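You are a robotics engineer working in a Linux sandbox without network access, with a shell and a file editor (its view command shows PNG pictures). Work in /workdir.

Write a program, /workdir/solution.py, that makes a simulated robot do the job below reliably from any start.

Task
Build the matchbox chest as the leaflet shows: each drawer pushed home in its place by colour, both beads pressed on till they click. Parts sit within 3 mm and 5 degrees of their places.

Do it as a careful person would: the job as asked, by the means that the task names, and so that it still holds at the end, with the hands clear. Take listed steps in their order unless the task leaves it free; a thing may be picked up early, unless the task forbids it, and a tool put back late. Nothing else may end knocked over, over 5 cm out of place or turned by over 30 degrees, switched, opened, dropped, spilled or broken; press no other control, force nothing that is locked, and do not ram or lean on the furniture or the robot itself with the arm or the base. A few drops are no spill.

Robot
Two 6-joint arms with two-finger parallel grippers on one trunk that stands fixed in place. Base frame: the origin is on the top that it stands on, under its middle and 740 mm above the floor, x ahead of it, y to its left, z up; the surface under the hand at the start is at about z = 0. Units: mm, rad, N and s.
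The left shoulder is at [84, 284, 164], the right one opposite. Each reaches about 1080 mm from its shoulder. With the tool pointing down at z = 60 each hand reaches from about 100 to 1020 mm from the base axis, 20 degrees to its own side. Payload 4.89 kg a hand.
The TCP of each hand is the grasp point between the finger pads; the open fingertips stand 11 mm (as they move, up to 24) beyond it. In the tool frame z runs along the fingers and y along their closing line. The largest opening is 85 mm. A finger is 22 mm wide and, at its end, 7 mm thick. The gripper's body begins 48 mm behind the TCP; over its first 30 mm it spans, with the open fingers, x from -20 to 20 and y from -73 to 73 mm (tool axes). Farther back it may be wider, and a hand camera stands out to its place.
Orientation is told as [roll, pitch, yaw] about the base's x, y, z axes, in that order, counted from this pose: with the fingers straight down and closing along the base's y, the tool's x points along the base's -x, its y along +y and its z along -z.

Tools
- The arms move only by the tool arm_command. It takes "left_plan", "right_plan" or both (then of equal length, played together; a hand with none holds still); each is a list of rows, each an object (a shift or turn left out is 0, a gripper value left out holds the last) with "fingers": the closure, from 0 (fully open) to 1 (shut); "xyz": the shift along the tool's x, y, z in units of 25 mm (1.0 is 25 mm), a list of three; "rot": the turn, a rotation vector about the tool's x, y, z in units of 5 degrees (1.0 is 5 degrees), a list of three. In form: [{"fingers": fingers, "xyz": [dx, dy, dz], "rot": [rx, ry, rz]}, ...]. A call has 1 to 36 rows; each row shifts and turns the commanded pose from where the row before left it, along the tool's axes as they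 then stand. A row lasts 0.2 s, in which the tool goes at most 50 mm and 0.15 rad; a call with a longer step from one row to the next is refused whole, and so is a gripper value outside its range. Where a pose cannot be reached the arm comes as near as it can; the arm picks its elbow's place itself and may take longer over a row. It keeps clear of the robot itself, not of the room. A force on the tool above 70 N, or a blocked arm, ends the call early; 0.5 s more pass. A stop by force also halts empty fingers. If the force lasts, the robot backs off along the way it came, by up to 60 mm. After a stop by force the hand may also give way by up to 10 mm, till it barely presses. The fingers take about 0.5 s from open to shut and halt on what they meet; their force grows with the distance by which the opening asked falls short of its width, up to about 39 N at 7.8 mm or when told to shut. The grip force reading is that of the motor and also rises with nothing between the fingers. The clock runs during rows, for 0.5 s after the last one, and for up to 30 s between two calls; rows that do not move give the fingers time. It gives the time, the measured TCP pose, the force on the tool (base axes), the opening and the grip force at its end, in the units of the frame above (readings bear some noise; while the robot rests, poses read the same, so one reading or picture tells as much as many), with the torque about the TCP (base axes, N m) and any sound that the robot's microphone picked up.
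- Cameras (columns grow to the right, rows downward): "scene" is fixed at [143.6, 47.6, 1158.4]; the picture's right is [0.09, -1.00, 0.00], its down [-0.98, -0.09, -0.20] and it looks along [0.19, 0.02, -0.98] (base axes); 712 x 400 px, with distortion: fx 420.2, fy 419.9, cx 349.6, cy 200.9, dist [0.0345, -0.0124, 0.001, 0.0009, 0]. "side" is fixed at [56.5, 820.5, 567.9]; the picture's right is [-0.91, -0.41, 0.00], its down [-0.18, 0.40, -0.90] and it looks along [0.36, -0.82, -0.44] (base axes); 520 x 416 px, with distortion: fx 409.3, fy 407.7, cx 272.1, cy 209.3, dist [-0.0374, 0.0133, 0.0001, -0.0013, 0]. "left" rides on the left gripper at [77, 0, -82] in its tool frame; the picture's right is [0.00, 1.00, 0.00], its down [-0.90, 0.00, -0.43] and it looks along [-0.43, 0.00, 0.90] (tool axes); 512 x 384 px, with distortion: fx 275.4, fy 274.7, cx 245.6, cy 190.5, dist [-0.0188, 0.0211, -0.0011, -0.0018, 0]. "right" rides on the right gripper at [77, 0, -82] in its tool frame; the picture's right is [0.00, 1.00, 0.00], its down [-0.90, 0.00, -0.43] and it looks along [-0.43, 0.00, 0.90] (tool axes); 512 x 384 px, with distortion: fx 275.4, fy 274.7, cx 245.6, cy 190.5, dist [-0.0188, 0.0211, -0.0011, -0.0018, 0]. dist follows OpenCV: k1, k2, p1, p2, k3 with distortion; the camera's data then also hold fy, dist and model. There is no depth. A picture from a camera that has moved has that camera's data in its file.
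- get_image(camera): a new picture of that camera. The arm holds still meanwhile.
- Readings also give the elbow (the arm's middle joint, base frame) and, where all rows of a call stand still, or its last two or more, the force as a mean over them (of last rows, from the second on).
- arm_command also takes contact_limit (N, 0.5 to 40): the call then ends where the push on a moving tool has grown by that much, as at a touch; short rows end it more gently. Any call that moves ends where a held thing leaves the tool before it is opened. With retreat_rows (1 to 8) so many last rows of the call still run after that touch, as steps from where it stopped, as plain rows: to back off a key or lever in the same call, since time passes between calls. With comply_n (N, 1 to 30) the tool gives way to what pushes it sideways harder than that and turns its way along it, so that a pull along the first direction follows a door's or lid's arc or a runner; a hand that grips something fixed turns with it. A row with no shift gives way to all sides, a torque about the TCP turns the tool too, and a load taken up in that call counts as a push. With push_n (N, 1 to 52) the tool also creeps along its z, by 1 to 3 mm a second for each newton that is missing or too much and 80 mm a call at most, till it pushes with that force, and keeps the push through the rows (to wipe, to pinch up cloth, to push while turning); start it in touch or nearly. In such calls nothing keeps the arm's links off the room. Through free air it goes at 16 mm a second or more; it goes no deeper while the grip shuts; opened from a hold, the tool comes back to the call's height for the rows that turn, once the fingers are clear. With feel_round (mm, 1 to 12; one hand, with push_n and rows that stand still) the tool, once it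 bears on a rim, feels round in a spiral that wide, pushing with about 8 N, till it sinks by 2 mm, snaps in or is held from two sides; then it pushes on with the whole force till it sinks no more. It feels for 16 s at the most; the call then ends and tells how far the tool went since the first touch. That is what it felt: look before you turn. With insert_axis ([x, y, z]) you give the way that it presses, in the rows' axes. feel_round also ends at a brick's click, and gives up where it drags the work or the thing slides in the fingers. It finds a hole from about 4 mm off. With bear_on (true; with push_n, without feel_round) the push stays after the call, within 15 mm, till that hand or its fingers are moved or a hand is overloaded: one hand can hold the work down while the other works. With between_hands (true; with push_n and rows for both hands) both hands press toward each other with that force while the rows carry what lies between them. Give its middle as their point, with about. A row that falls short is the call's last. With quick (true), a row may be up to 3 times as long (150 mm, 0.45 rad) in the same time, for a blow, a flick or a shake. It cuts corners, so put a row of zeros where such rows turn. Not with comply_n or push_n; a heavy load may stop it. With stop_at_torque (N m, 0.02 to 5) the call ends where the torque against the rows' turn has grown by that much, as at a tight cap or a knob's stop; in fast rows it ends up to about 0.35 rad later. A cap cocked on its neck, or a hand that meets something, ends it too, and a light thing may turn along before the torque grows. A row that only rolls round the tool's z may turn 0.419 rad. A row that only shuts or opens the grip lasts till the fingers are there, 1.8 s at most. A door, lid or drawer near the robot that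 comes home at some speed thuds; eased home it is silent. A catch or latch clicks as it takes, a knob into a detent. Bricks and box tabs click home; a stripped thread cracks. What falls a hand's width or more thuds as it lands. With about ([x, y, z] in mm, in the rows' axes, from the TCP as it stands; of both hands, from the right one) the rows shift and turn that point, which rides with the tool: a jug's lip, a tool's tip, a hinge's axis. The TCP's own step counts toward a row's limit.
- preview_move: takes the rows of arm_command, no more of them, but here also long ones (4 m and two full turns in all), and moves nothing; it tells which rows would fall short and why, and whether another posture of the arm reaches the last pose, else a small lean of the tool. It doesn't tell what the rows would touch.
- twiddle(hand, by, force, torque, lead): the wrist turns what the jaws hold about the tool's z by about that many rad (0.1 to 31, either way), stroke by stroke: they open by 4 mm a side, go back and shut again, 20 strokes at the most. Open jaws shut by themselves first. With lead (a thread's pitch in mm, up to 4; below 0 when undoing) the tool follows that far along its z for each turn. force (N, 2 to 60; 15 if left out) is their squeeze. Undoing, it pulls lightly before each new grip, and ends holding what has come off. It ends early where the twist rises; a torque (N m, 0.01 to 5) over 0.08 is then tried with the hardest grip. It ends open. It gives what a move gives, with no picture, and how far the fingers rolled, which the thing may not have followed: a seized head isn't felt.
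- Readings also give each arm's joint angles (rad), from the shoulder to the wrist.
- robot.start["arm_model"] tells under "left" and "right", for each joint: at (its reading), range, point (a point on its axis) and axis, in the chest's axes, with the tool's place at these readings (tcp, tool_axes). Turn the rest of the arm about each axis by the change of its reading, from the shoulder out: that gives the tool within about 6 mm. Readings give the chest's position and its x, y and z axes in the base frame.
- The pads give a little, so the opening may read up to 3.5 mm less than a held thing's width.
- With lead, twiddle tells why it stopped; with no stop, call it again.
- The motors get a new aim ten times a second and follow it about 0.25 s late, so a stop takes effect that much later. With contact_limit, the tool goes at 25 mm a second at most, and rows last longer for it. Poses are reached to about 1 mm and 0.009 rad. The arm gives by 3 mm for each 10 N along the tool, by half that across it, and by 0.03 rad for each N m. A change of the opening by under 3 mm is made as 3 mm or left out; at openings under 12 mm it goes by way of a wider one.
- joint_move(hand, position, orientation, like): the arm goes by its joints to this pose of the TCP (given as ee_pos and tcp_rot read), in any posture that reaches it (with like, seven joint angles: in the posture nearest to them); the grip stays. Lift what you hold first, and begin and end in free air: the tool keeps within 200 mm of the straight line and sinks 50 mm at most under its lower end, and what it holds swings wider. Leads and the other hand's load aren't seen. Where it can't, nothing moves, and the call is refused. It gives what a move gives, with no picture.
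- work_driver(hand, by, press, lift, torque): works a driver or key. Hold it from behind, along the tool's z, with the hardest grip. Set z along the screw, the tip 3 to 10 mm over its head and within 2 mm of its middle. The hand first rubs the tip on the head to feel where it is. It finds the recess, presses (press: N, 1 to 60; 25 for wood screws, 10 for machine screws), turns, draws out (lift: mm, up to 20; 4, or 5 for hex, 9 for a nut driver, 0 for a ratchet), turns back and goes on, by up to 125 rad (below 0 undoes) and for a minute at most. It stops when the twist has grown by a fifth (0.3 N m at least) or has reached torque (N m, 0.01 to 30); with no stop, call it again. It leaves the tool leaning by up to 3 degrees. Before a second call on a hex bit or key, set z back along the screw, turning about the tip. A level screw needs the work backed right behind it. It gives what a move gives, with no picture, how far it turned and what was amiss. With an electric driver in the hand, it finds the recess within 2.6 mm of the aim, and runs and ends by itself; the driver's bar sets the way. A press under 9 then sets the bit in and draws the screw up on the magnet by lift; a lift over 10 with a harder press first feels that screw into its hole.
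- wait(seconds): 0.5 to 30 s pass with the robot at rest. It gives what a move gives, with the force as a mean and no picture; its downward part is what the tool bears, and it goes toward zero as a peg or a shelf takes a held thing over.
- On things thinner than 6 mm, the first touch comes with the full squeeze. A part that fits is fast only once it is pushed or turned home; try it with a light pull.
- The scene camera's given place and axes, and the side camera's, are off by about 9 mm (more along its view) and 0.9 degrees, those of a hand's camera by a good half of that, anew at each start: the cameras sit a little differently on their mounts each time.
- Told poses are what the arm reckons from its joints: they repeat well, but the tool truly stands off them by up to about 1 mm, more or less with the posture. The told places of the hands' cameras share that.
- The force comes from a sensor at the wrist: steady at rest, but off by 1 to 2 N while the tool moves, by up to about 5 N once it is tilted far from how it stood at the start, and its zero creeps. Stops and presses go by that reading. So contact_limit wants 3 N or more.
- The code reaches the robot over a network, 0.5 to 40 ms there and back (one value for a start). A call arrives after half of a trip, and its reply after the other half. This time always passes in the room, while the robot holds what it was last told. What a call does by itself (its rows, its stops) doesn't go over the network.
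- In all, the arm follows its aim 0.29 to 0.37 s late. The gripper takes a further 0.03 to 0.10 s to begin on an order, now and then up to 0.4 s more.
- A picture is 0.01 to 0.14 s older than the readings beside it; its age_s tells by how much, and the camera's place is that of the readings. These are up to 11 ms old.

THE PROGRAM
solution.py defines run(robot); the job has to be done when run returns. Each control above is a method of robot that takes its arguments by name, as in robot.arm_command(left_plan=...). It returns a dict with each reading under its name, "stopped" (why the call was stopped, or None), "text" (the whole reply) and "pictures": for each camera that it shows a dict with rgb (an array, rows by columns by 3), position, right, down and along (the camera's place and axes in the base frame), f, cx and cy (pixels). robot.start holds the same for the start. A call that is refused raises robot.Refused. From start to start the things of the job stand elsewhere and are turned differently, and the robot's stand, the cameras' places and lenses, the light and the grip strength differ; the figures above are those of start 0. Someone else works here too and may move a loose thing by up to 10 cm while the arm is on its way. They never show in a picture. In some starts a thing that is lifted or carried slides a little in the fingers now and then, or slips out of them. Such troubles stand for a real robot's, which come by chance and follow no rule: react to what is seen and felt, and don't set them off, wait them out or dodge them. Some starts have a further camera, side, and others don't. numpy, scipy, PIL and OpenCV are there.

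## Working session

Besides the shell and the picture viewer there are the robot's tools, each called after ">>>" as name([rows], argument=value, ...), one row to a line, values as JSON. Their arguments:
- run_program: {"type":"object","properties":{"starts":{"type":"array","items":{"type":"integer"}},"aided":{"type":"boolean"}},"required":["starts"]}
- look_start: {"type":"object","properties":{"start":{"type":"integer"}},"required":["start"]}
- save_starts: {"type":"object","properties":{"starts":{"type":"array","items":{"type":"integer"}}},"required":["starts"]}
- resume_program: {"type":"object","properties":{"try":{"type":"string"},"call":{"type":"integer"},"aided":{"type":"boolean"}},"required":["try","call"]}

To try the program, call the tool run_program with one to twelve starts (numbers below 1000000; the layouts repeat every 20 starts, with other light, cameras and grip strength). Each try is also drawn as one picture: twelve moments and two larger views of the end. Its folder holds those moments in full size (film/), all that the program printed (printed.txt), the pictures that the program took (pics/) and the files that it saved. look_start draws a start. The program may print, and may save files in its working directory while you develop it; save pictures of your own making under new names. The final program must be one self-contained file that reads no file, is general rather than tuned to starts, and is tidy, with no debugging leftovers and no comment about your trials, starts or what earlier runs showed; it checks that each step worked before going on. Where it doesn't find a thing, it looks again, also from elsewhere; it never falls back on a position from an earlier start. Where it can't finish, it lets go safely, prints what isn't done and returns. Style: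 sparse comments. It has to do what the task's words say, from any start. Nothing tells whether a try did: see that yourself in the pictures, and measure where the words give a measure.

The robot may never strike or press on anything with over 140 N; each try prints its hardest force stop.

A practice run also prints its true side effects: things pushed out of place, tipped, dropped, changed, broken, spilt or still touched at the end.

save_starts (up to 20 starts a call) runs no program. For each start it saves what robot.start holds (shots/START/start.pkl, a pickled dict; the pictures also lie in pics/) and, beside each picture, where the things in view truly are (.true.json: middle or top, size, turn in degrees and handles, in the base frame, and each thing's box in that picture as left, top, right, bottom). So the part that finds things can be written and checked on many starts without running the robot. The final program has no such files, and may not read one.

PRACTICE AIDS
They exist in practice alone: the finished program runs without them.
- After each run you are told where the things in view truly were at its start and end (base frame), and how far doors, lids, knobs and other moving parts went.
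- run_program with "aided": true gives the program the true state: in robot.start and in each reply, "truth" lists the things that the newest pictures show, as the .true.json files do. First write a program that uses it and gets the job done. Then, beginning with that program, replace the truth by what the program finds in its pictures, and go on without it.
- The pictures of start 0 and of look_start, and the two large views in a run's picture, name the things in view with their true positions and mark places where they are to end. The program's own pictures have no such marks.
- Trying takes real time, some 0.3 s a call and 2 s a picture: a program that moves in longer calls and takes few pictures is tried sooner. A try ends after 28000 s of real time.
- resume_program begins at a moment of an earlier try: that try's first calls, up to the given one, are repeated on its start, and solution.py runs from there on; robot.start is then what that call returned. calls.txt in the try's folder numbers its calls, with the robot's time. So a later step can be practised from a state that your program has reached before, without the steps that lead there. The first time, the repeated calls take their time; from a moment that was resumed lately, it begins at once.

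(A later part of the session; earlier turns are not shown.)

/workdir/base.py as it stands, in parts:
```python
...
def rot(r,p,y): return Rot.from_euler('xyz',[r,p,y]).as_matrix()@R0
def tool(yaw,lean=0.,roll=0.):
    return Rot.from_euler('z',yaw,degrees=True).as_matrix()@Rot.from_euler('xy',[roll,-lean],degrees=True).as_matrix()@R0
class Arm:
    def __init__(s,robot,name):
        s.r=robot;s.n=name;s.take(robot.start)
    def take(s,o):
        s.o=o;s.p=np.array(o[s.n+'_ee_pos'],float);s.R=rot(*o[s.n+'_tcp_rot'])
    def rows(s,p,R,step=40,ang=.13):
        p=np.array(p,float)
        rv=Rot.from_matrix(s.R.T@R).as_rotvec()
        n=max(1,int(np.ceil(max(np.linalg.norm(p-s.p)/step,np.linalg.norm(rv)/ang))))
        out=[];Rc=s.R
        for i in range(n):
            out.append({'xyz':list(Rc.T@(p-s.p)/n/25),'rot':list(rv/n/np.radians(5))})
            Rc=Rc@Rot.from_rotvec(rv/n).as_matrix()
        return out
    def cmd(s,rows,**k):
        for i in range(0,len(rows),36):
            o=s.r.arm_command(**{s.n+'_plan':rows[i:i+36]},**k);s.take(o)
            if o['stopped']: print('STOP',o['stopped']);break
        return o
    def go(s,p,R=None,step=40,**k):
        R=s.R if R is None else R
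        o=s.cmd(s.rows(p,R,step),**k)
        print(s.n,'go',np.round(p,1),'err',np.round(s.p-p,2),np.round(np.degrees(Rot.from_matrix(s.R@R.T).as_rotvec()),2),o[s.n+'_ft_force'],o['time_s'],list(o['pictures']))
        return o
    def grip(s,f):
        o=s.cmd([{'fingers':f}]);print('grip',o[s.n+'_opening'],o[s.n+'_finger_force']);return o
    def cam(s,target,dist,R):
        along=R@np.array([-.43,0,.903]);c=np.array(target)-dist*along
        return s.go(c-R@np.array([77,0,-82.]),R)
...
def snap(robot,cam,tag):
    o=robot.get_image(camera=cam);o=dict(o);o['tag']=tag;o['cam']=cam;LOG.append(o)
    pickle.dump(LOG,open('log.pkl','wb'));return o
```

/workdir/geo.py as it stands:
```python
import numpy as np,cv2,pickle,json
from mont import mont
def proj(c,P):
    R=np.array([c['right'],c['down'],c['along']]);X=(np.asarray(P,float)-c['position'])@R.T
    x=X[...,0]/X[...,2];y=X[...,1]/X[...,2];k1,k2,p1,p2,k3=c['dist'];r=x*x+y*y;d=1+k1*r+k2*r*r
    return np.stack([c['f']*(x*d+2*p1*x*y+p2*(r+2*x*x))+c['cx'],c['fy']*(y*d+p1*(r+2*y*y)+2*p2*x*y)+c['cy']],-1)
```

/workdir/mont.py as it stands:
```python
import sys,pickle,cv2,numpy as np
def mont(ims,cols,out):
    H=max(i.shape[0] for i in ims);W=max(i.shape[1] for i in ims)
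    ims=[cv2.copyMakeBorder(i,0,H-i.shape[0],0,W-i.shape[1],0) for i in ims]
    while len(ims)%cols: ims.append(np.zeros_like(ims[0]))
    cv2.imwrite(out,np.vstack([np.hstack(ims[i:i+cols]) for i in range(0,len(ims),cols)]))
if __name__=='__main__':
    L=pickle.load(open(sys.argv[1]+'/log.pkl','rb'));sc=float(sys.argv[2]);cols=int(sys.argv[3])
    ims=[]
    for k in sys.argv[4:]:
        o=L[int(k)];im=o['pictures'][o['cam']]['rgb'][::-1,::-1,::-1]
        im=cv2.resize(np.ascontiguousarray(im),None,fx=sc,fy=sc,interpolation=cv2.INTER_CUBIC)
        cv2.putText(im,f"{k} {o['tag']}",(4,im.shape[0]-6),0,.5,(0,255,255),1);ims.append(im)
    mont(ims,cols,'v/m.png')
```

View /workdir/v/m.png

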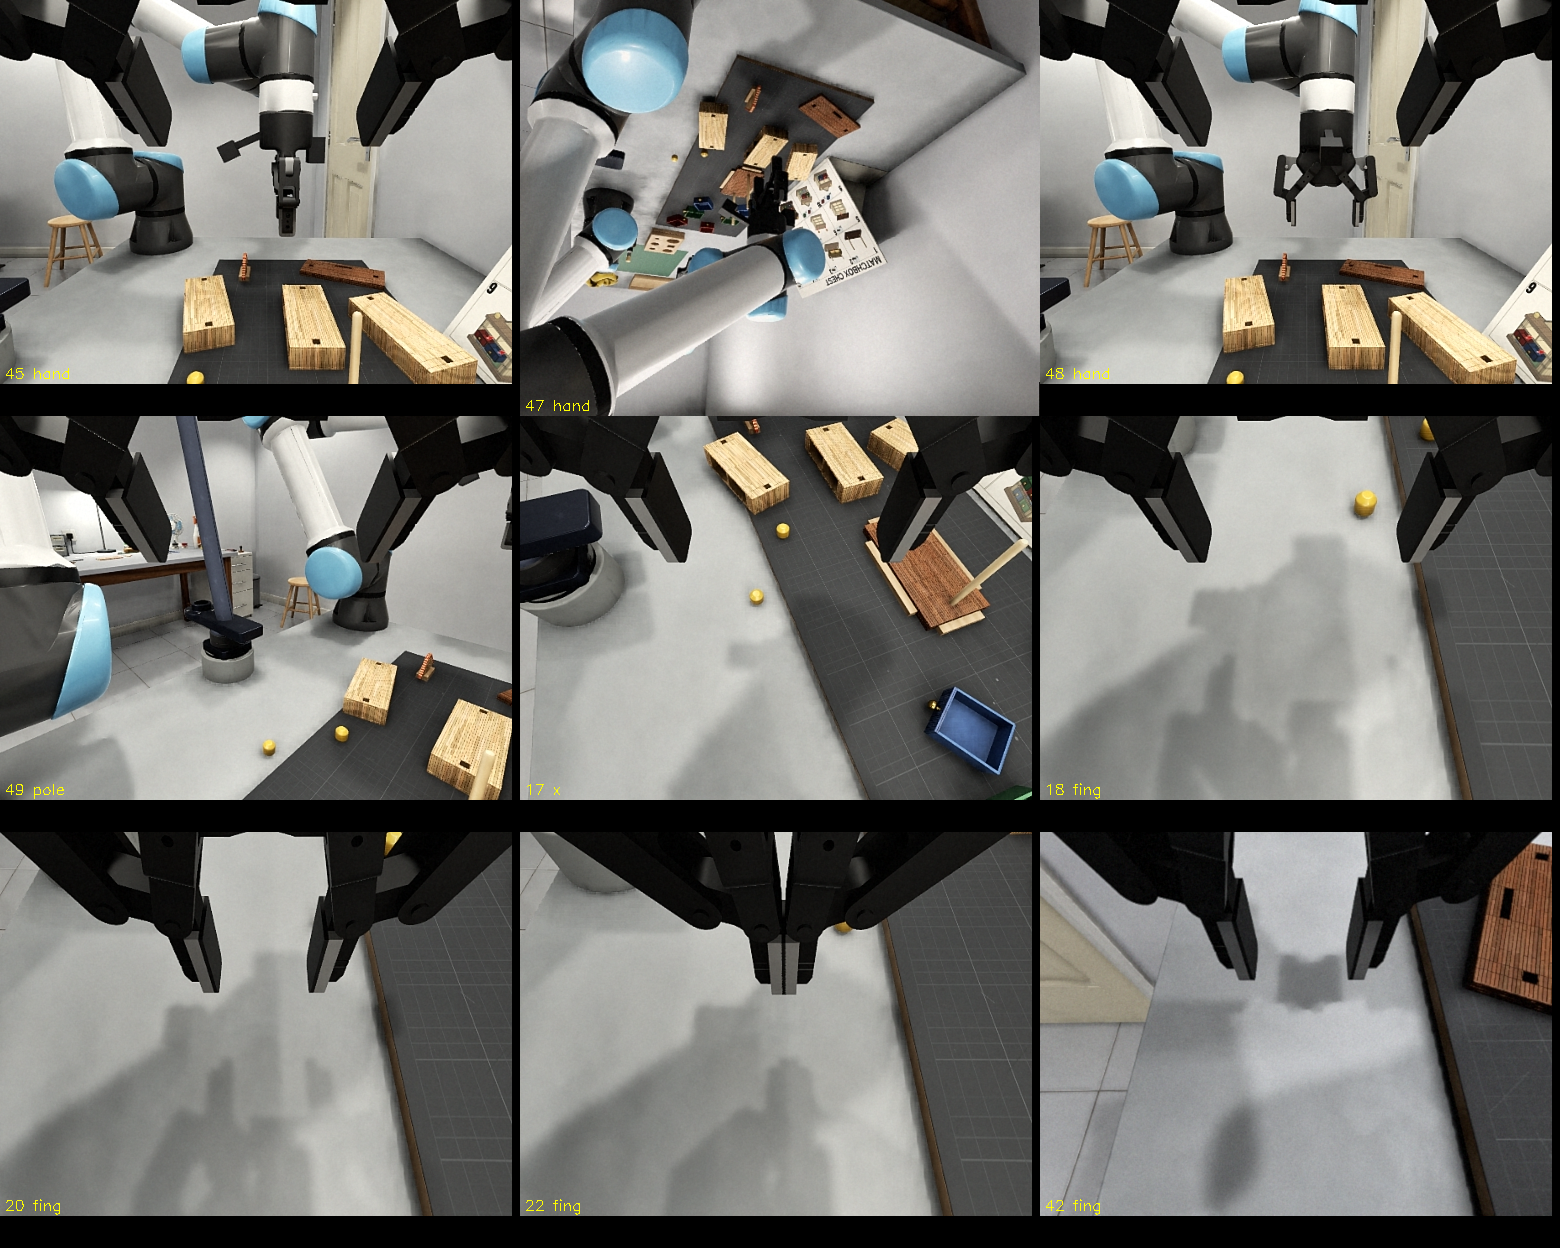

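```bash
cd /workdir; cat > ba.py <<'EOF'
import numpy as np,cv2,pickle,sys
from scipy.spatial.transform import Rotation as Rot
from scipy.optimize import least_squares
from base import rot
def und(c,uv):
    K=np.array([[c['f'],0,c['cx']],[0,c['fy'],c['cy']],[0,0,1]])
    return cv2.undistortPoints(np.asarray(uv,float).reshape(-1,1,2),K,np.array(c['dist'])).reshape(-1,2)
def camR(c):
    R=np.array([c['right'],c['down'],c['along']]).T;u,_,v=np.linalg.svd(R);return u@v
def run(views,name,intr=False):
    sift=cv2.SIFT_create(contrastThreshold=.015,enable_precise_upscale=True)
    F=[]
    for c in views:
        g=cv2.cvtColor(c['rgb'],cv2.COLOR_RGB2GRAY);k,d=sift.detectAndCompute(g,None)
        F.append((und(c,[p.pt for p in k]),d,np.array([p.size for p in k])))
    I=[];J=[];A=[];B=[];S=[]
    bf=cv2.BFMatcher()
    Rs=np.array([camR(c) for c in views]);Ps=np.array([c['position'] for c in views])
    for i in range(len(views)):
        for j in range(i):
            for m,n in bf.knnMatch(F[i][1],F[j][1],k=2):
                if m.distance<.75*n.distance and F[i][2][m.queryIdx]<8:
                    I.append(i);J.append(j);A.append(F[i][0][m.queryIdx]);B.append(F[j][0][m.trainIdx])
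    I,J,A,B=map(np.array,(I,J,A,B))
    def res(x,full=False):
        R=Rs@Rot.from_rotvec(x[3:6]).as_matrix();P=Ps+Rs@x[:3]
        f=lambda a:np.c_[a*(1+x[6:8])+x[8:10] if intr else a,np.ones(len(a))]
        a=np.einsum('nij,nj->ni',R[I],f(A));b=np.einsum('nij,nj->ni',R[J],f(B));t=P[J]-P[I]
        e=np.sum(np.cross(a,b)*t,1)
        ga=np.einsum('nji,nj->ni',R[I],np.cross(b,t))[:,:2];gb=np.einsum('nji,nj->ni',R[J],np.cross(t,a))[:,:2]
        r=275*e/np.sqrt((ga**2).sum(1)+(gb**2).sum(1))
        if full:
            n=np.cross(a,b);s=np.sum(np.cross(t,b)*n,1)/(n*n).sum(1);return r,P[I]+a*s[:,None],s
        return r
    x=np.zeros(10 if intr else 6)
    r,X,s=res(x,True);ok=(abs(r)<15)&(s>150)&(X[:,2]>-60)&(X[:,2]<300)&(np.linalg.norm(A-B,axis=1)>.02)
    I,J,A,B=I[ok],J[ok],A[ok],B[ok]
    for sc in (3,1,.4):
        o=least_squares(res,x,loss='cauchy',f_scale=sc,x_scale=[1,1,1,.003,.003,.003]+[.003]*(len(x)-6));x=o.x
    r,X,s=res(x,True)
    print(name,len(r),'t',x[:3].round(2),'r',np.degrees(x[3:6]).round(3),x[6:].round(4),'med',np.median(abs(r)).round(3))
    return x,r,X,I,J
if __name__=='__main__':
    L=pickle.load(open('runs/003_start0/log.pkl','rb'))
    for n in ('right','left'):
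        V=[o['pictures'][n] for o in L if o['cam']==n and o['tag']=='cal']
        for o in L:
            if o['cam']==n and o['tag']=='cal':
                R=rot(*o[n+'_tcp_rot']);c=o['pictures'][n];print((R.T@(c['position']-o[n+'_ee_pos'])).round(2),(R.T@camR(c)).round(4).tolist());break
        x,r,X,I,J=run(V,n);run(V,n,True)
        run(V[:6],n);run(V[6:],n);run(V[::2],n);run(V[1::2],n)
        g=abs(r)<.4;h,e=np.histogram(X[g,2],np.arange(-5,45,.5));print([(float(a),int(b)) for a,b in zip(e,h) if b>40])
        np.save(f'cal0_{n}.npy',x)
EOF
time python3 ba.py
python3 -c "
import pickle,numpy as np
from ba import *
for i in range(20):
    s=pickle.load(open(f'shots/{i}/start.pkl','rb'))
    for n in ('left','right'):
        R=rot(*s[n+'_tcp_rot']);c=s['pictures'][n];print(i,(R.T@(c['position']-s[n+'_ee_pos'])).round(1),(R.T@c['along']).round(3),c['f'],c['cx'],c['cy'],c['rgb'].shape[:2],end=' | ')
    print()
"
```

```text
0 [ 77.5   0.3 -80.5] [-0.429 -0.001  0.903] 275.4 245.6 190.5 (384, 512) | 0 [ 76.6  -0.9 -80.6] [-0.43  -0.001  0.903] 275.4 245.6 190.5 (384, 512) | 
1 [ 77.5   0.4 -80.6] [-0.429  0.     0.903] 275.4 245.6 190.5 (384, 512) | 1 [ 76.5  -1.1 -80.8] [-0.43   0.001  0.903] 275.4 245.6 190.5 (384, 512) | 
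2 [ 77.8   0.3 -80.5] [-0.43   0.     0.903] 275.4 245.6 190.5 (384, 512) | 2 [ 76.8  -1.3 -80.2] [-0.43   0.001  0.903] 275.4 245.6 190.5 (384, 512) | 
3 [ 77.4   0.4 -80.7] [-0.43  -0.001  0.903] 275.4 245.6 190.5 (384, 512) | 3 [ 76.6  -1.2 -80.2] [-0.43  -0.001  0.903] 275.4 245.6 190.5 (384, 512) | 
4 [ 77.5   0.6 -80.8] [-0.431  0.001  0.902] 275.4 245.6 190.5 (384, 512) | 4 [ 76.4  -1.2 -80.5] [-0.43   0.002  0.903] 275.4 245.6 190.5 (384, 512) | 
5 [ 77.5   0.5 -80.6] [-0.429 -0.001  0.903] 275.4 245.6 190.5 (384, 512) | 5 [ 76.4  -1.5 -80.4] [-0.429 -0.001  0.903] 275.4 245.6 190.5 (384, 512) | 
6 [ 77.7   0.7 -80.5] [-0.43  -0.002  0.903] 275.4 245.6 190.5 (384, 512) | 6 [ 76.6  -0.9 -80.4] [-0.431 -0.001  0.902] 275.4 245.6 190.5 (384, 512) | 
7 [ 77.5   0.4 -80.6] [-0.43  -0.001  0.903] 275.4 245.6 190.5 (384, 512) | 7 [ 76.2  -1.2 -80.5] [-0.43  -0.     0.903] 275.4 245.6 190.5 (384, 512) | 
8 [ 77.7   0.6 -80.7] [-0.43  -0.     0.903] 275.4 245.6 190.5 (384, 512) | 8 [ 76.4  -1.3 -80.8] [-0.429 -0.     0.903] 275.4 245.6 190.5 (384, 512) | 
9 [ 77.9   0.4 -80.8] [-0.432 -0.     0.902] 275.4 245.6 190.5 (384, 512) | 9 [ 76.6  -1.2 -80.4] [-0.432  0.001  0.902] 275.4 245.6 190.5 (384, 512) | 
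10 [ 77.4   0.2 -80.5] [-0.431  0.001  0.902] 275.4 245.6 190.5 (384, 512) | 10 [ 76.5  -1.4 -80.6] [-0.431  0.001  0.902] 275.4 245.6 190.5 (384, 512) | 
11 [ 77.4   0.7 -80.6] [-0.43  -0.001  0.903] 275.4 245.6 190.5 (384, 512) | 11 [ 76.1  -1.1 -80.3] [-0.43  -0.     0.903] 275.4 245.6 190.5 (384, 512) | 
12 [ 77.2   0.5 -80.3] [-0.43   0.002  0.903] 275.4 245.6 190.5 (384, 512) | 12 [ 74.8  -1.1 -77. ] [-0.43   0.001  0.903] 275.4 245.6 190.5 (384, 512) | 
13 [ 77.9   0.2 -80.6] [-0.432  0.002  0.902] 275.4 245.6 190.5 (384, 512) | 13 [ 76.8  -1.3 -80.6] [-0.43   0.003  0.903] 275.4 245.6 190.5 (384, 512) | 
14 [ 77.6   0.3 -80.5] [-0.431 -0.001  0.902] 275.4 245.6 190.5 (384, 512) | 14 [ 76.6  -1.  -80.5] [-0.431 -0.     0.902] 275.4 245.6 190.5 (384, 512) | 
15 [ 77.7   0.3 -80.7] [-0.43   0.003  0.903] 275.4 245.6 190.5 (384, 512) | 15 [ 76.6  -1.2 -80.4] [-0.432  0.002  0.902] 275.4 245.6 190.5 (384, 512) | 
16 [ 78.    0.3 -80.7] [-0.431  0.001  0.902] 275.4 245.6 190.5 (384, 512) | 16 [ 76.8  -1.  -80.2] [-0.431  0.001  0.902] 275.4 245.6 190.5 (384, 512) | 
17 [ 77.5   0.4 -80.3] [-0.432 -0.001  0.902] 275.4 245.6 190.5 (384, 512) | 17 [ 76.7  -1.3 -80.3] [-0.432  0.     0.902] 275.4 245.6 190.5 (384, 512) | 
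18 [ 77.5   0.3 -80.8] [-0.43  -0.     0.903] 275.4 245.6 190.5 (384, 512) | 18 [ 76.6  -1.1 -80.4] [-0.431  0.     0.903] 275.4 245.6 190.5 (384, 512) | 
19 [ 77.7   0.5 -80.6] [-0.43  -0.     0.903] 275.4 245.6 190.5 (384, 512) | 19 [ 76.4  -1.  -80.4] [-0.43  -0.     0.903] 275.4 245.6 190.5 (384, 512) | Traceback (most recent call last):
  File "/workdir/ba.py", line 49, in <module>
    R=rot(*o[n+'_tcp_rot']);c=o['pictures'][n];print((R.T@(c['position']-o[n+'_ee_pos'])).round(2),(R.T@camR(c)).round(4).tolist());break
           ~^^^^^^^^^^^^^^
KeyError: 'right_tcp_rot'

real	0m0.526s
user	0m0.528s
sys	0m0.117s
```

```bash
cd /workdir; python3 - <<'EOF'
s=open('ba.py').read()
a=s.index("        for o in L:\n            if o['cam']==n");b=s.index("        x,r,X,I,J=run(V,n)")
open('ba.py','w').write(s[:a]+s[b:])
EOF
time python3 ba.py; python3 -c "
import pickle
L=pickle.load(open('runs/003_start0/log.pkl','rb'));print(L[0].keys())"
```

```text
right 5983 t [ 0.17  0.54 -7.34] r [-0.524 -0.016 -0.197] [] med 0.204
right 5983 t [-0.41  0.01 -7.2 ] r [-0.439 -0.035 -0.183] [0.0008 0.0007 0.0024 0.0036] med 0.193
right 802 t [-0.18  0.95 -6.59] r [-0.468  0.066 -0.364] [] med 0.173
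right 2315 t [-0.32  0.32 -7.16] r [-0.572  0.073 -0.185] [] med 0.216
right 1239 t [ 0.57  0.6  -7.8 ] r [-0.525 -0.112  0.005] [] med 0.241
right 1530 t [ 0.26  0.83 -7.77] r [-0.47  -0.028 -0.239] [] med 0.178
[(18.5, 41), (19.5, 48), (20.0, 51), (25.5, 44), (26.0, 43), (29.0, 49), (29.5, 58), (30.0, 48), (33.0, 59), (33.5, 67), (34.0, 47), (34.5, 46), (35.0, 41), (35.5, 42), (36.0, 43), (36.5, 47), (37.5, 55), (38.0, 60), (38.5, 62), (39.0, 43), (39.5, 45), (40.0, 46), (40.5, 69), (41.0, 49), (41.5, 72), (42.0, 55), (42.5, 42)]
left 9236 t [-2.36 -2.9  -2.95] r [-0.062  0.055  0.052] [] med 0.237
left 9236 t [-3.1  -3.11 -3.4 ] r [-0.061  0.033  0.056] [-0.0022 -0.0024  0.003   0.0009] med 0.224
left 1147 t [-2.4 -2.3 -1.5] r [-0.014  0.071  0.077] [] med 0.201
left 3916 t [-2.71 -2.43 -3.33] r [0.015 0.137 0.07 ] [] med 0.216
left 1905 t [-2.02 -3.   -3.23] r [-0.05  -0.032  0.214] [] med 0.262
left 2376 t [-2.03 -2.86 -2.89] r [-0.069  0.012  0.055] [] med 0.211
[(17.5, 52), (18.0, 58), (18.5, 45), (19.0, 69), (19.5, 73), (20.0, 63), (20.5, 67), (21.0, 49), (21.5, 41), (22.0, 41), (22.5, 47), (23.0, 42), (24.0, 49), (24.5, 50), (25.0, 58), (25.5, 65), (26.0, 95), (26.5, 74), (27.0, 49), (27.5, 45), (28.0, 54), (29.0, 57), (29.5, 63), (30.0, 77), (30.5, 93), (31.0, 58), (31.5, 54), (32.0, 53), (32.5, 61), (33.0, 86), (33.5, 89), (34.0, 97), (34.5, 78), (35.0, 70), (35.5, 75), (36.0, 81), (36.5, 66), (37.0, 74), (37.5, 70), (38.0, 70), (38.5, 81), (39.0, 69), (39.5, 62), (40.0, 54), (40.5, 50), (41.0, 78), (41.5, 87), (42.0, 76), (42.5, 52), (43.0, 51), (43.5, 47), (44.0, 50)]
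dict_keys(['stopped', 'text', 'taken', 'pictures', 'tag', 'cam'])
real	0m13.745s
user	0m23.595s
sys	0m0.643s
```

```bash
cd /workdir; cat >> geo.py <<'EOF'
from scipy.spatial.transform import Rotation as Rot
def camR(c):
    R=np.array([c['right'],c['down'],c['along']]).T;u,_,v=np.linalg.svd(R);return u@v
def fix(c,x):
    c=dict(c);R=camR(c);c['position']=c['position']+R@x[:3];R=R@Rot.from_rotvec(x[3:6]).as_matrix()
    c['right'],c['down'],c['along']=R.T;return c
def rect(c,o,ex,ey,ru,rv,k=6,grid=10):
    u,v=np.meshgrid(np.arange(ru[0],ru[1],1/k),np.arange(rv[0],rv[1],1/k))
    P=np.array(o,float)+u[...,None]*np.array(ex,float)+v[...,None]*np.array(ey,float)
    im=cv2.remap(c['rgb'][...,::-1].copy(),proj(c,P).astype(np.float32),None,cv2.INTER_CUBIC)
    for a in range(int(np.ceil(ru[0]/grid))*grid,int(ru[1]),grid):
        x=int(round((a-ru[0])*k));cv2.putText(im,str(a),(x-8,10),0,.35,(255,255,0),1)
        for b in range(int(np.ceil(rv[0]/grid))*grid,int(rv[1]),grid):
            y=int(round((b-rv[0])*k));cv2.drawMarker(im,(x,y),(255,255,0),cv2.MARKER_CROSS,4,1)
    for b in range(int(np.ceil(rv[0]/grid))*grid,int(rv[1]),grid):
        cv2.putText(im,str(b),(0,int((b-rv[0])*k)+3),0,.35,(255,255,0),1)
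    return im
def load(run):
    L=pickle.load(open(run+'/log.pkl','rb'));out=[]
    for o in L:
        c=o['pictures'][o['cam']]
        out.append(fix(c,np.load(f"cal0_{o['cam']}.npy")) if o['cam'] in('left','right') else c)
    return out
EOF
python3 -c "
from geo import *
V=load('runs/002_start0');W=load('runs/003_start0')
a=rect(V[11],[376,75,39],[0,-1,0],[-1,0,0],(-76,76),(-38,38),5)
b=rect(V[12],[347,75,12],[0,-1,0],[0,0,-1],(-76,76),(-40,12),5)
t=np.radians(-23)
c=rect(V[13],[462,228,21],[np.cos(t),np.sin(t),0],[np.sin(t),-np.cos(t),0],(-76,76),(-38,38),5)
d=rect(V[15],[281.5,225,12],[0,-1,0],[0,0,-1],(-76,76),(-50,10),5)
e=rect(V[5],[352,-120,12],[0,-1,0],[0,0,-1],(-76,76),(-30,12),5)
f=rect(V[4],[389,-120,26],[0,-1,0],[-1,0,0],(-76,76),(-42,42),5)
mont([a,c,b,d,e,f],2,'v/m.png')
"
```

```text
(no output)
```

View /workdir/v/m.png

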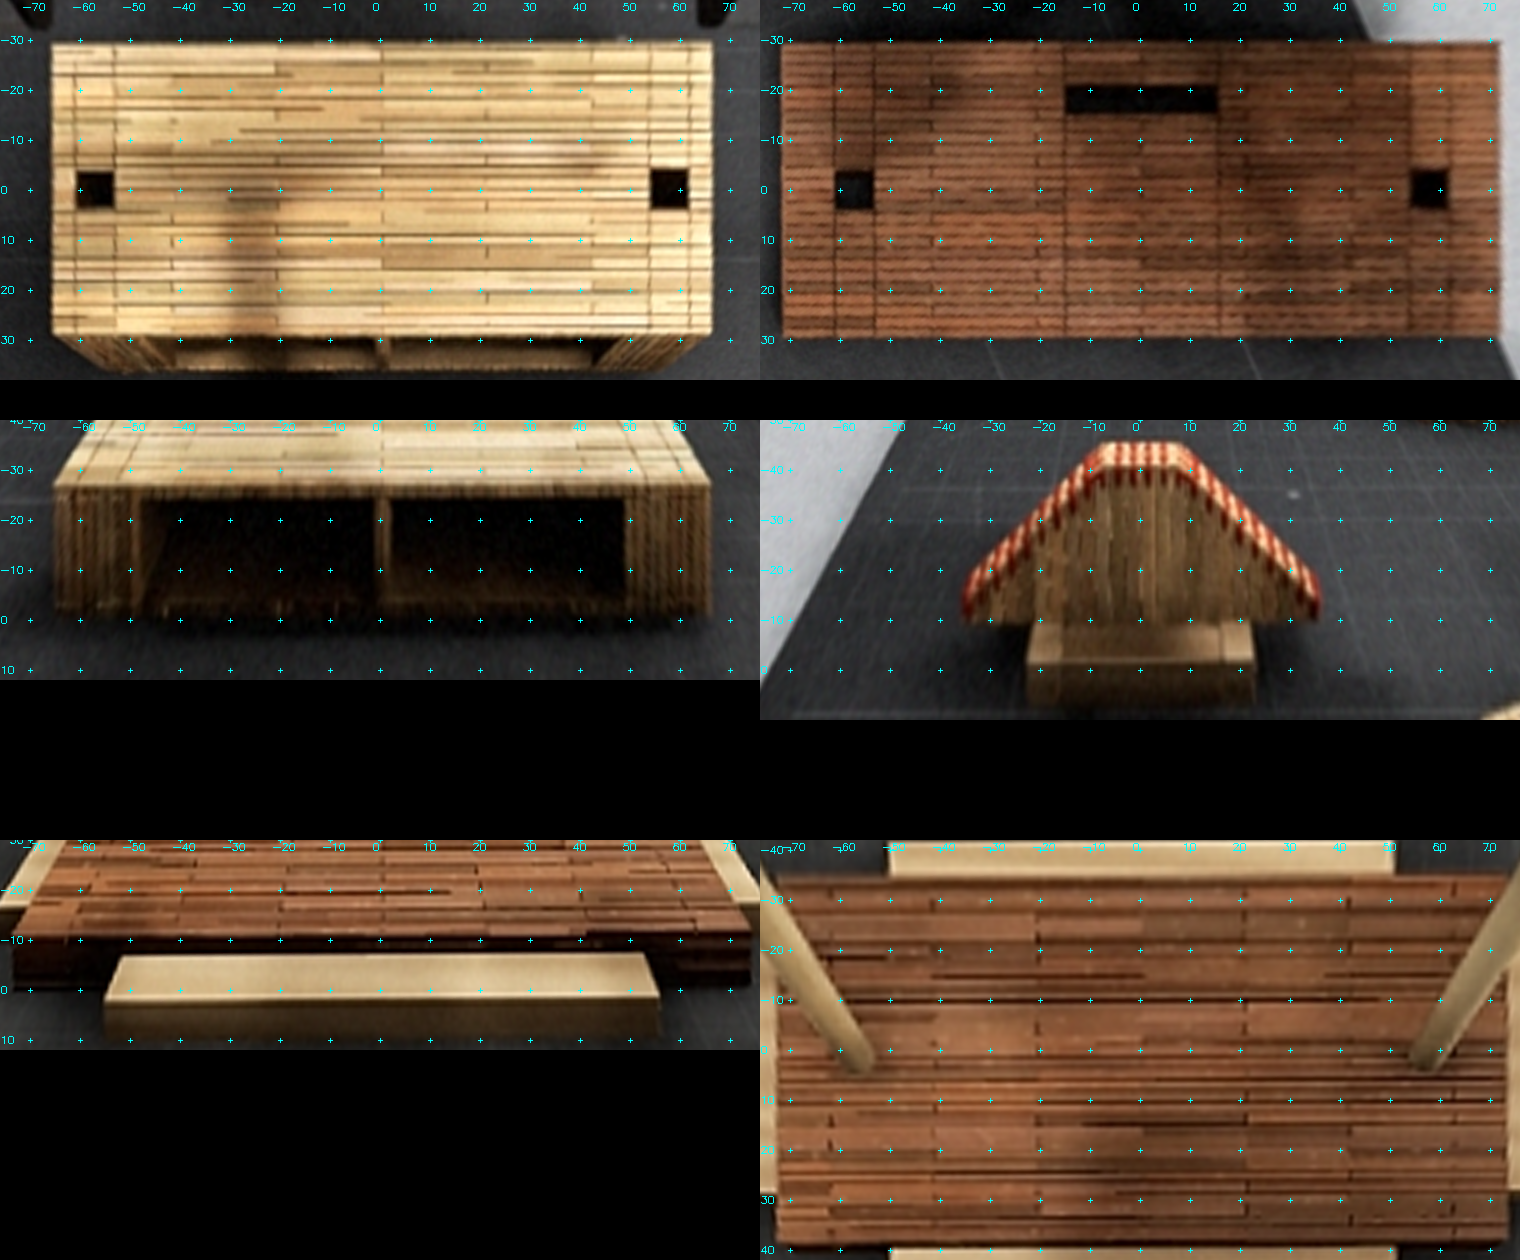

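```bash
cd /workdir; python3 - <<'EOF'
s=open('base.py').read()
s=s.replace("o=s.cmd(s.rows(p,R,step),**k)","o=s.cmd(s.rows(p,R,step)+[{},{}],**k)")
s=s.replace("o['time_s'],list(o['pictures']))","o[s.n+'_ft_torque'],o['time_s'],[l for l in o['text'].split('\\n') if not l.startswith(('left','right','chest','time'))])")
s=s.replace("o['cam']=cam;","o['cam']=cam;o['arm']={k:(a.p,a.R,a.o[k+'_opening']) for k,a in ARMS.items()};")
s=s.replace("s.r=robot;s.n=name;","s.r=robot;s.n=name;ARMS[name]=s;").replace("class Arm:","ARMS={}\nclass Arm:")
s=s.replace("o=s.cmd([{'fingers':f}]);print('grip',o[s.n+'_opening'],o[s.n+'_finger_force'])","o=s.cmd([{'fingers':f}]);print('grip',o[s.n+'_opening'],o[s.n+'_finger_force'],o[s.n+'_ft_force'],s.p)")
open('base.py','w').write(s)
EOF
cat > explore3.py <<'EOF'
def run(robot):
    L=Arm(robot,'left');R=Arm(robot,'right')
    R.go([350,-420,250],tool(0,0))
    L.go([370,200,200],tool(0,0))
    L.go([360,200,60],tool(0,0))
    for i in range(3):
        L.cmd([{},{}]);print('zero',L.p,L.o['left_tcp_rot'])
    for i in range(4):
        L.cmd([{'xyz':[.2/25,0,0]},{},{}]);print('x.2',L.p,L.o['left_tcp_rot'])
    for i in range(3): L.go([360,200,60],tool(0,0))
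    for f in (0,.25,.5,.75,1):
        L.grip(f);L.go([360,200,42]);L.go([360,200,15],step=3,contact_limit=4);print(f,L.p,L.o['left_ft_force']);L.go([360,200,45])
    L.grip(0)
    L.go([376,75,120],tool(-90,0));snap(robot,'left','pre')
    L.go([376,75,41]);L.grip(1);snap(robot,'left','held0')
    L.go([376,75,165]);snap(robot,'left','held')
    L.go([340,-120,165]);snap(robot,'left','held')
    L.go([389,-120,165]);L.go([389,-120,160],tool(-90,0));snap(robot,'left','held')
    L.go([389,-120,140],tool(-90,0),step=3,contact_limit=5);snap(robot,'left','in')
    L.go([389,-120,40],tool(-90,0),step=5,contact_limit=5);snap(robot,'left','down');snap(robot,'side','down')
    L.grip(.15);L.go([389,-120,170],tool(-90,0));o=snap(robot,'left','after');print([t for t in robot.arm_command(left_plan=[{}])['truth'] if 'storey' in t['name']])
EOF
cat base.py explore3.py > solution.py
```

```text
(no output)
```

>>> run_program(starts=[0], aided=true)

```text
start 0: the program ran to its end; ended at 73 s after 55 calls; force stops 0; side effects: none; picture: runs/004_start0/film.png
truly, at the start (base frame, mm): chest storey middle [483.0, 49.0, 26.0], turned 107.0 degrees; matchbox drawer middle [464.0, -279.0, 22.0], turned -56.0 degrees; matchbox drawer middle [439.0, -362.0, 22.0], turned -90.0 degrees; chest storey middle [376.0, 75.0, 26.0], turned -90.0 degrees; matchbox drawer middle [390.0, -463.0, 22.0], turned -170.0 degrees; matchbox drawer middle [326.0, -284.0, 22.0], turned -147.0 degrees; chest storey middle [240.0, 102.0, 26.0], turned -75.0 degrees; matchbox drawer middle [314.0, -362.0, 22.0], turned -90.0 degrees; matchbox drawer middle [286.0, -448.0, 22.0], turned 144.0 degrees; chest top middle [462.0, 228.0, 17.0], turned -23.0 degrees; crest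 middle [284.0, 225.0, 33.0], turned -90.0 degrees; corner bead middle [254.0, -15.0, 20.0], turned -165.0 degrees; corner bead middle [195.0, -88.0, 8.0], turned -40.0 degrees; chest kit leaflet middle [642.0, -137.0, 133.0], turned -91.0 degrees; chest plinth middle [389.0, -120.0, 68.0], turned -90.0 degrees; chest kit board middle [374.0, -120.0, 11.0], turned -90.0 degrees
truly, at the end (base frame, mm): chest storey middle [483.0, 49.0, 26.0], turned 107.0 degrees; matchbox drawer middle [464.0, -279.0, 22.0], turned -56.0 degrees; matchbox drawer middle [439.0, -362.0, 22.0], turned -90.0 degrees; chest storey middle [389.0, -119.0, 38.0], turned -90.0 degrees; matchbox drawer middle [390.0, -463.0, 22.0], turned -170.0 degrees; matchbox drawer middle [326.0, -284.0, 22.0], turned -147.0 degrees; chest storey middle [240.0, 102.0, 26.0], turned -75.0 degrees; matchbox drawer middle [314.0, -362.0, 22.0], turned -90.0 degrees; matchbox drawer middle [286.0, -448.0, 22.0], turned 144.0 degrees; chest top middle [462.0, 228.0, 17.0], turned -23.0 degrees; crest middle [284.0, 225.0, 33.0], turned -90.0 degrees; corner bead middle [254.0, -15.0, 20.0], turned -165.0 degrees; corner bead middle [195.0, -88.0, 8.0], turned -40.0 degrees; chest plinth middle [389.0, -120.0, 68.0], turned -90.0 degrees; chest kit board middle [374.0, -120.0, 11.0], turned -90.0 degrees; chest kit leaflet middle [642.0, -137.0, 133.0], turned -91.0 degrees
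  42] err [-0.6 -0.4 -0.2] [0. 0. 0.] [0.2, -0.4, 0.7] [0.09, 0.03, 0.01] 43.9 []
STOP stopped in row 4 (left hand): the force on the tool changed by as much as was asked; the commanded pose now lies on the row's line, as far along as the tool got
left go [360 200  15] err [-0.2 -0.2 21.2] [0. 0. 0.] [1.1, -0.3, 1.4] [0.04, 0.13, 0.02] 45.3 ["stopped in row 4 (left hand): the force on the tool changed by as much as was asked; the commanded pose now lies on the row's line, as far along as the tool got"]
1 [359.8 199.8  36.2] [1.1, -0.3, 1.4]
left go [360 200  45] err [ 0.2 -0.2 -0.6] [0. 0. 0.] [0.2, -0.4, 0.0] [0.09, 0.04, 0.01] 46.6 []
grip 85.2 0.1 [0.2, -0.2, 0.4] [360.2 199.7  44.3]
left go [376  75 120] err [ 0.1 -0.5 -0.2] [ 0.52 -0.   -0.01] [0.1, 0.1, 0.5] [0.0, 0.02, 0.01] 51.5 []
left go [376  75  41] err [ 0.1 -0.3  0.6] [0. 0. 0.] [0.8, -0.1, 0.3] [0.02, 0.11, 0.01] 53.1 []
grip 58.0 38.5 [0.1, 0.3, 0.7] [376.1  74.7  41.8]
left go [376  75 165] err [-0.2  1.1 -0.7] [0. 0. 0.] [0.2, -0.4, -0.2] [0.06, 0.02, -0.02] 56.8 []
left go [ 340 -120  165] err [ 0.1 -0.1  1.1] [-0.23 -0.11 -0.  ] [0.7, -0.2, 0.0] [0.05, 0.11, 0.03] 58.9 []
left go [ 389 -120  165] err [-0.5  0.6 -0.2] [0. 0. 0.] [0.3, -0.1, -0.6] [0.02, 0.06, 0.01] 60.4 []
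left go [ 389 -120  160] err [ 0.  -0.4 -0.5] [-0.23 -0.11 -0.01] [0.0, 0.0, -0.1] [0.0, 0.0, 0.02] 61.7 []
left go [ 389 -120  140] err [-0.1  0.6  0.5] [0.11 0.29 0.05] [0.0, -0.4, 0.5] [0.09, 0.01, 0.01] 64.2 []
STOP stopped in row 20 (left hand): the force on the tool changed by as much as was asked; the commanded pose now lies on the row's line, as far along as the tool got
left go [ 389 -120   40] err [ 0.4  0.6 13.8] [0.17 0.23 0.05] [0.1, -0.2, 2.3] [0.1, -0.02, 0.03] 68.8 ["stopped in row 20 (left hand): the force on the tool changed by as much as was asked; the commanded pose now lies on the row's line, as far along as the tool got"]
grip 72.1 0.1 [0.1, -0.4, 1.0] [ 389.4 -119.4   53.8]
left go [ 389 -120  170] err [-1.4  0.2 -0.1] [-0.17 -0.29 -0.01] [0.4, -0.1, 0.2] [0.03, 0.07, -0.01] 71.7 []
[{'name': 'chest storey', 'centre': [483.0, 49.0, 26.0], 'size': [132.0, 58.0, 27.0], 'yaw': 107.0, 'tilt': 0, 'foot_top_z': [12.0, 39.0]}, {'name': 'chest storey', 'centre': [389.0, -119.0, 38.0], 'size': [132.0, 58.0, 27.0], 'yaw': -90.0, 'tilt': 0, 'foot_top_z': [24.0, 51.0]}, {'name': 'chest storey', 'centre': [240.0, 102.0, 26.0], 'size': [132.0, 58.0, 27.0], 'yaw': -75.0, 'tilt': 0, 'foot_top_z': [12.0, 39.0]}]
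```

```bash
cd /workdir; grep -v -e STOP -e "\[360 200  4[25]\]" -e "\[360 200  15\]" runs/004_start0/printed.txt | head -26 | cut -c1-130; python3 mont.py runs/004_start0 1 3 0 1 3 4 5 6
```

```text
right go [ 350 -420  250] err [0.3 0.6 0.6] [0. 0. 0.] [0.4, 0.1, -0.2] [0.0, 0.07, 0.01] 2.7 []
left go [370 200 200] err [-0.6  0.4  0.2] [ 0.   -0.11  0.  ] [0.2, 0.1, 0.6] [0.01, 0.03, 0.01] 5.6 []
left go [360 200  60] err [-0.6 -0.3  0.2] [ 0.11  0.17 -0.  ] [0.3, 0.4, 0.4] [-0.04, 0.06, 0.01] 7.5 []
zero [359.4 199.7  60.3] [0.002, 0.003, 0.0]
zero [359.4 199.7  60.3] [0.002, 0.003, 0.0]
zero [359.4 199.7  60.3] [0.002, 0.003, 0.0]
x.2 [359.4 199.7  60.3] [0.002, 0.003, 0.0]
x.2 [359.4 199.7  60.3] [0.002, 0.003, 0.0]
x.2 [359.4 199.7  60.3] [0.002, 0.003, 0.0]
x.2 [359.4 199.7  60.3] [0.002, 0.003, 0.0]
left go [360 200  60] err [-0.6 -0.3  0.3] [ 0.11  0.17 -0.  ] [0.3, 0.2, 0.5] [0.0, 0.06, 0.02] 17.3 []
left go [360 200  60] err [ 0.7  0.1 -0.7] [-0.23 -0.11 -0.  ] [0.1, -0.3, 0.7] [0.05, 0.02, 0.0] 18.6 []
left go [360 200  60] err [-0.4  0.4  0.3] [-0.23 -0.11 -0.  ] [0.3, -0.5, 0.7] [0.07, 0.04, 0.01] 19.9 []
grip 85.2 0.1 [0.3, -0.4, 0.6] [359.6 200.4  60.3]
0 [360.1 200.3  23.2] [0.0, -0.8, 2.1]
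grip 64.4 0.0 [-0.5, -0.5, 0.1] [360.1 199.3  44.9]
0.25 [359.8 200.3  30.1] [0.9, -0.8, 1.9]
grip 42.3 0.1 [0.1, -0.2, 0.0] [360.  200.5  44.6]
0.5 [359.9 199.7  34.5] [0.4, -0.8, 1.5]
grip 21.2 0.1 [0.4, -0.2, -0.1] [359.7 199.8  44.5]
0.75 [360.  200.7  36.3] [0.3, -0.6, 0.8]
grip 0.0 28.4 [0.2, -0.2, 0.3] [360.4 200.   45. ]
1 [359.8 199.8  36.2] [1.1, -0.3, 1.4]
grip 85.2 0.1 [0.2, -0.2, 0.4] [360.2 199.7  44.3]
left go [376  75 120] err [ 0.1 -0.5 -0.2] [ 0.52 -0.   -0.01] [0.1, 0.1, 0.5] [0.0, 0.02, 0.01] 51.5 []
left go [376  75  41] err [ 0.1 -0.3  0.6] [0. 0. 0.] [0.8, -0.1, 0.3] [0.02, 0.11, 0.01] 53.1 []
```

View /workdir/v/m.png

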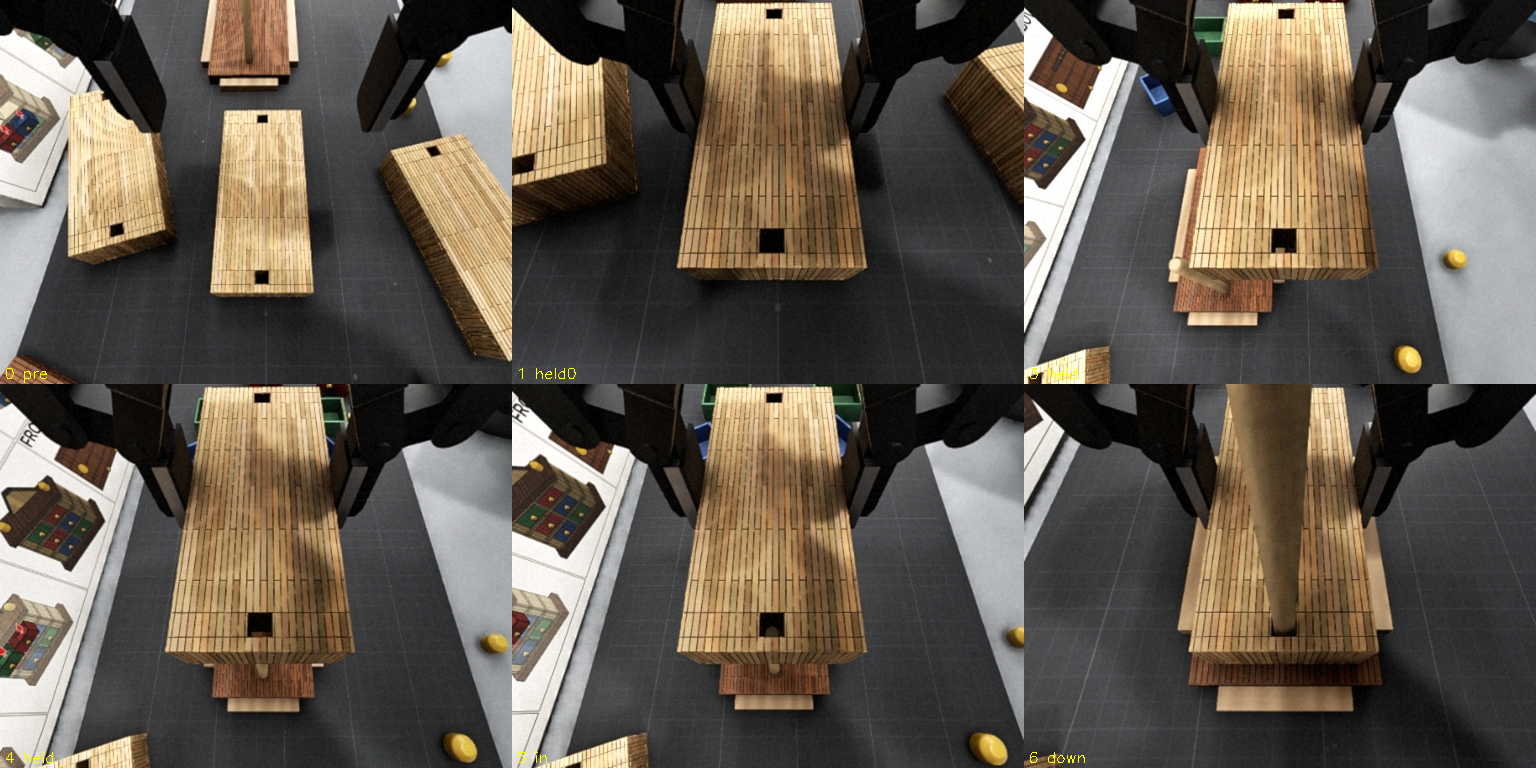

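```bash
cd /workdir; cat > explore4.py <<'EOF'
def run(robot):
    L=Arm(robot,'left');R=Arm(robot,'right')
    R.go([350,-420,250],tool(0,0))
    L.go([389,-120,200],tool(-90,0))
    rng=np.random.default_rng(0);D=[]
    for mag,n,kw in ((.3,12,{}),(.7,14,{}),(1.5,14,{}),(4,14,{}),(20,14,{}),(1.5,10,dict(contact_limit=5)),(6,10,dict(contact_limit=5))):
        for i in range(n):
            d=rng.normal(size=3);d*=mag/np.linalg.norm(d)
            if mag>3 and d@(L.p-[389,-120,200])>0: d=-d
            p0,R0_=L.p,L.R
            L.cmd([{'xyz':list(L.R.T@d/25)},{},{}],**kw)
            D.append((mag,d,p0,L.p,R0_,L.R,L.o['left_joint angles']))
    for i in range(14):
        d=np.array([0,0,-3.]) ;p0,R0_=L.p,L.R
        L.cmd([{'xyz':[0,0,3/25]},{},{}]);D.append((-3,R0_@[0,0,3.],p0,L.p,R0_,L.R,L.o['left_joint angles']))
    pickle.dump(D,open('d.pkl','wb'))
    print(robot.preview_move(left_plan=[{'xyz':[0,0,-1]}]))
    print(robot.preview_move(left_plan=[{'xyz':[0,0,-1]},{'rot':[0,0,50]},{'rot':[0,30,0]}]))
EOF
cat base.py explore4.py > solution.py
```

```text
(no output)
```

>>> run_program(starts=[0], aided=true)

```text
start 0: the program ran to its end; ended at 139 s after 106 calls; force stops 0; side effects: none; picture: runs/005_start0/film.png
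truly, at the start (base frame, mm): chest storey middle [483.0, 49.0, 26.0], turned 107.0 degrees; matchbox drawer middle [464.0, -279.0, 22.0], turned -56.0 degrees; matchbox drawer middle [439.0, -362.0, 22.0], turned -90.0 degrees; chest storey middle [376.0, 75.0, 26.0], turned -90.0 degrees; matchbox drawer middle [390.0, -463.0, 22.0], turned -170.0 degrees; matchbox drawer middle [326.0, -284.0, 22.0], turned -147.0 degrees; chest storey middle [240.0, 102.0, 26.0], turned -75.0 degrees; matchbox drawer middle [314.0, -362.0, 22.0], turned -90.0 degrees; matchbox drawer middle [286.0, -448.0, 22.0], turned 144.0 degrees; chest top middle [462.0, 228.0, 17.0], turned -23.0 degrees; crest middle [284.0, 225.0, 33.0], turned -90.0 degrees; corner bead middle [254.0, -15.0, 20.0], turned -165.0 degrees; corner bead middle [195.0, -88.0, 8.0], turned -40.0 degrees; chest kit leaflet middle [642.0, -137.0, 133.0], turned -91.0 degrees; chest plinth middle [389.0, -120.0, 68.0], turned -90.0 degrees; chest kit board middle [374.0, -120.0, 11.0], turned -90.0 degrees
truly, at the end (base frame, mm): chest storey middle [483.0, 49.0, 26.0], turned 107.0 degrees; matchbox drawer middle [464.0, -279.0, 22.0], turned -56.0 degrees; matchbox drawer middle [439.0, -362.0, 22.0], turned -90.0 degrees; chest storey middle [376.0, 75.0, 26.0], turned -90.0 degrees; matchbox drawer middle [390.0, -463.0, 22.0], turned -170.0 degrees; matchbox drawer middle [326.0, -284.0, 22.0], turned -147.0 degrees; chest storey middle [240.0, 102.0, 26.0], turned -75.0 degrees; matchbox drawer middle [314.0, -362.0, 22.0], turned -90.0 degrees; matchbox drawer middle [286.0, -448.0, 22.0], turned 144.0 degrees; chest top middle [462.0, 228.0, 17.0], turned -23.0 degrees; crest middle [284.0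, 225.0, 33.0], turned -90.0 degrees; corner bead middle [254.0, -15.0, 20.0], turned -165.0 degrees; corner bead middle [195.0, -88.0, 8.0], turned -40.0 degrees; chest plinth middle [389.0, -120.0, 68.0], turned -90.0 degrees; chest kit board middle [374.0, -120.0, 11.0], turned -90.0 degrees; chest kit leaflet middle [642.0, -137.0, 133.0], turned -91.0 degrees
osture of the arm reaches the last pose)', 'left hand would fall short': 'row 2, 3 (row 2: joint 6 at its end (1 is at the shoulder); short by 2.0 mm and 2.059 rad; another posture of the arm reaches the last pose)', 'truth': [{'name': 'chest storey', 'centre': [483.0, 49.0, 26.0], 'size': [132.0, 58.0, 27.0], 'yaw': 107.0, 'tilt': 0, 'foot_top_z': [12.0, 39.0]}, {'name': 'matchbox drawer', 'centre': [464.0, -279.0, 22.0], 'size': [46.0, 64.0, 20.0], 'yaw': -56.0, 'tilt': 0, 'foot_top_z': [12.0, 32.0]}, {'name': 'matchbox drawer', 'centre': [439.0, -362.0, 22.0], 'size': [46.0, 64.0, 20.0], 'yaw': -90.0, 'tilt': 0, 'foot_top_z': [12.0, 32.0]}, {'name': 'chest storey', 'centre': [376.0, 75.0, 26.0], 'size': [132.0, 58.0, 27.0], 'yaw': -90.0, 'tilt': 0, 'foot_top_z': [12.0, 39.0]}, {'name': 'matchbox drawer', 'centre': [390.0, -463.0, 22.0], 'size': [46.0, 64.0, 20.0], 'yaw': -170.0, 'tilt': 0, 'foot_top_z': [12.0, 32.0]}, {'name': 'matchbox drawer', 'centre': [326.0, -284.0, 22.0], 'size': [46.0, 64.0, 20.0], 'yaw': -147.0, 'tilt': 0, 'foot_top_z': [12.0, 32.0]}, {'name': 'chest storey', 'centre': [240.0, 102.0, 26.0], 'size': [132.0, 58.0, 27.0], 'yaw': -75.0, 'tilt': 0, 'foot_top_z': [12.0, 39.0]}, {'name': 'matchbox drawer', 'centre': [314.0, -362.0, 22.0], 'size': [46.0, 64.0, 20.0], 'yaw': -90.0, 'tilt': 0, 'foot_top_z': [12.0, 32.0]}, {'name': 'matchbox drawer', 'centre': [286.0, -448.0, 22.0], 'size': [46.0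, 64.0, 20.0], 'yaw': 144.0, 'tilt': 0, 'foot_top_z': [12.0, 32.0]}, {'name': 'chest top', 'centre': [462.0, 228.0, 17.0], 'size': [144.0, 59.0, 9.0], 'yaw': -23.0, 'tilt': 0, 'foot_top_z': [12.0, 21.0]}, {'name': 'crest', 'centre': [284.0, 225.0, 33.0], 'size': [72.0, 5.0, 40.0], 'yaw': -90.0, 'tilt': 0, 'foot_top_z': [13.0, 53.0]}, {'name': 'corner bead', 'centre': [254.0, -15.0, 20.0], 'size': [16.0, 16.0, 16.0], 'yaw': -165.0, 'tilt': 0, 'foot_top_z': [12.0, 28.0]}, {'name': 'corner bead', 'centre': [195.0, -88.0, 8.0], 'size': [16.0, 16.0, 16.0], 'yaw': -40.0, 'tilt': 0, 'foot_top_z': [0.0, 16.0]}, {'name': 'chest plinth', 'centre': [389.0, -120.0, 68.0], 'size': [148.0, 74.0, 112.0], 'yaw': -90.0, 'tilt': 0, 'foot_top_z': [12.0, 124.0]}, {'name': 'chest kit board', 'centre': [374.0, -120.0, 11.0], 'size': [840.0, 300.0, 21.0], 'yaw': -90.0, 'tilt': 0, 'foot_top_z': [0.0, 21.0]}, {'name': 'chest kit leaflet', 'centre': [642.0, -137.0, 133.0], 'size': [420.0, 193.0, 265.0], 'yaw': -91.0, 'tilt': 0, 'foot_top_z': [0.0, 265.0]}], 'pictures': {}}
```

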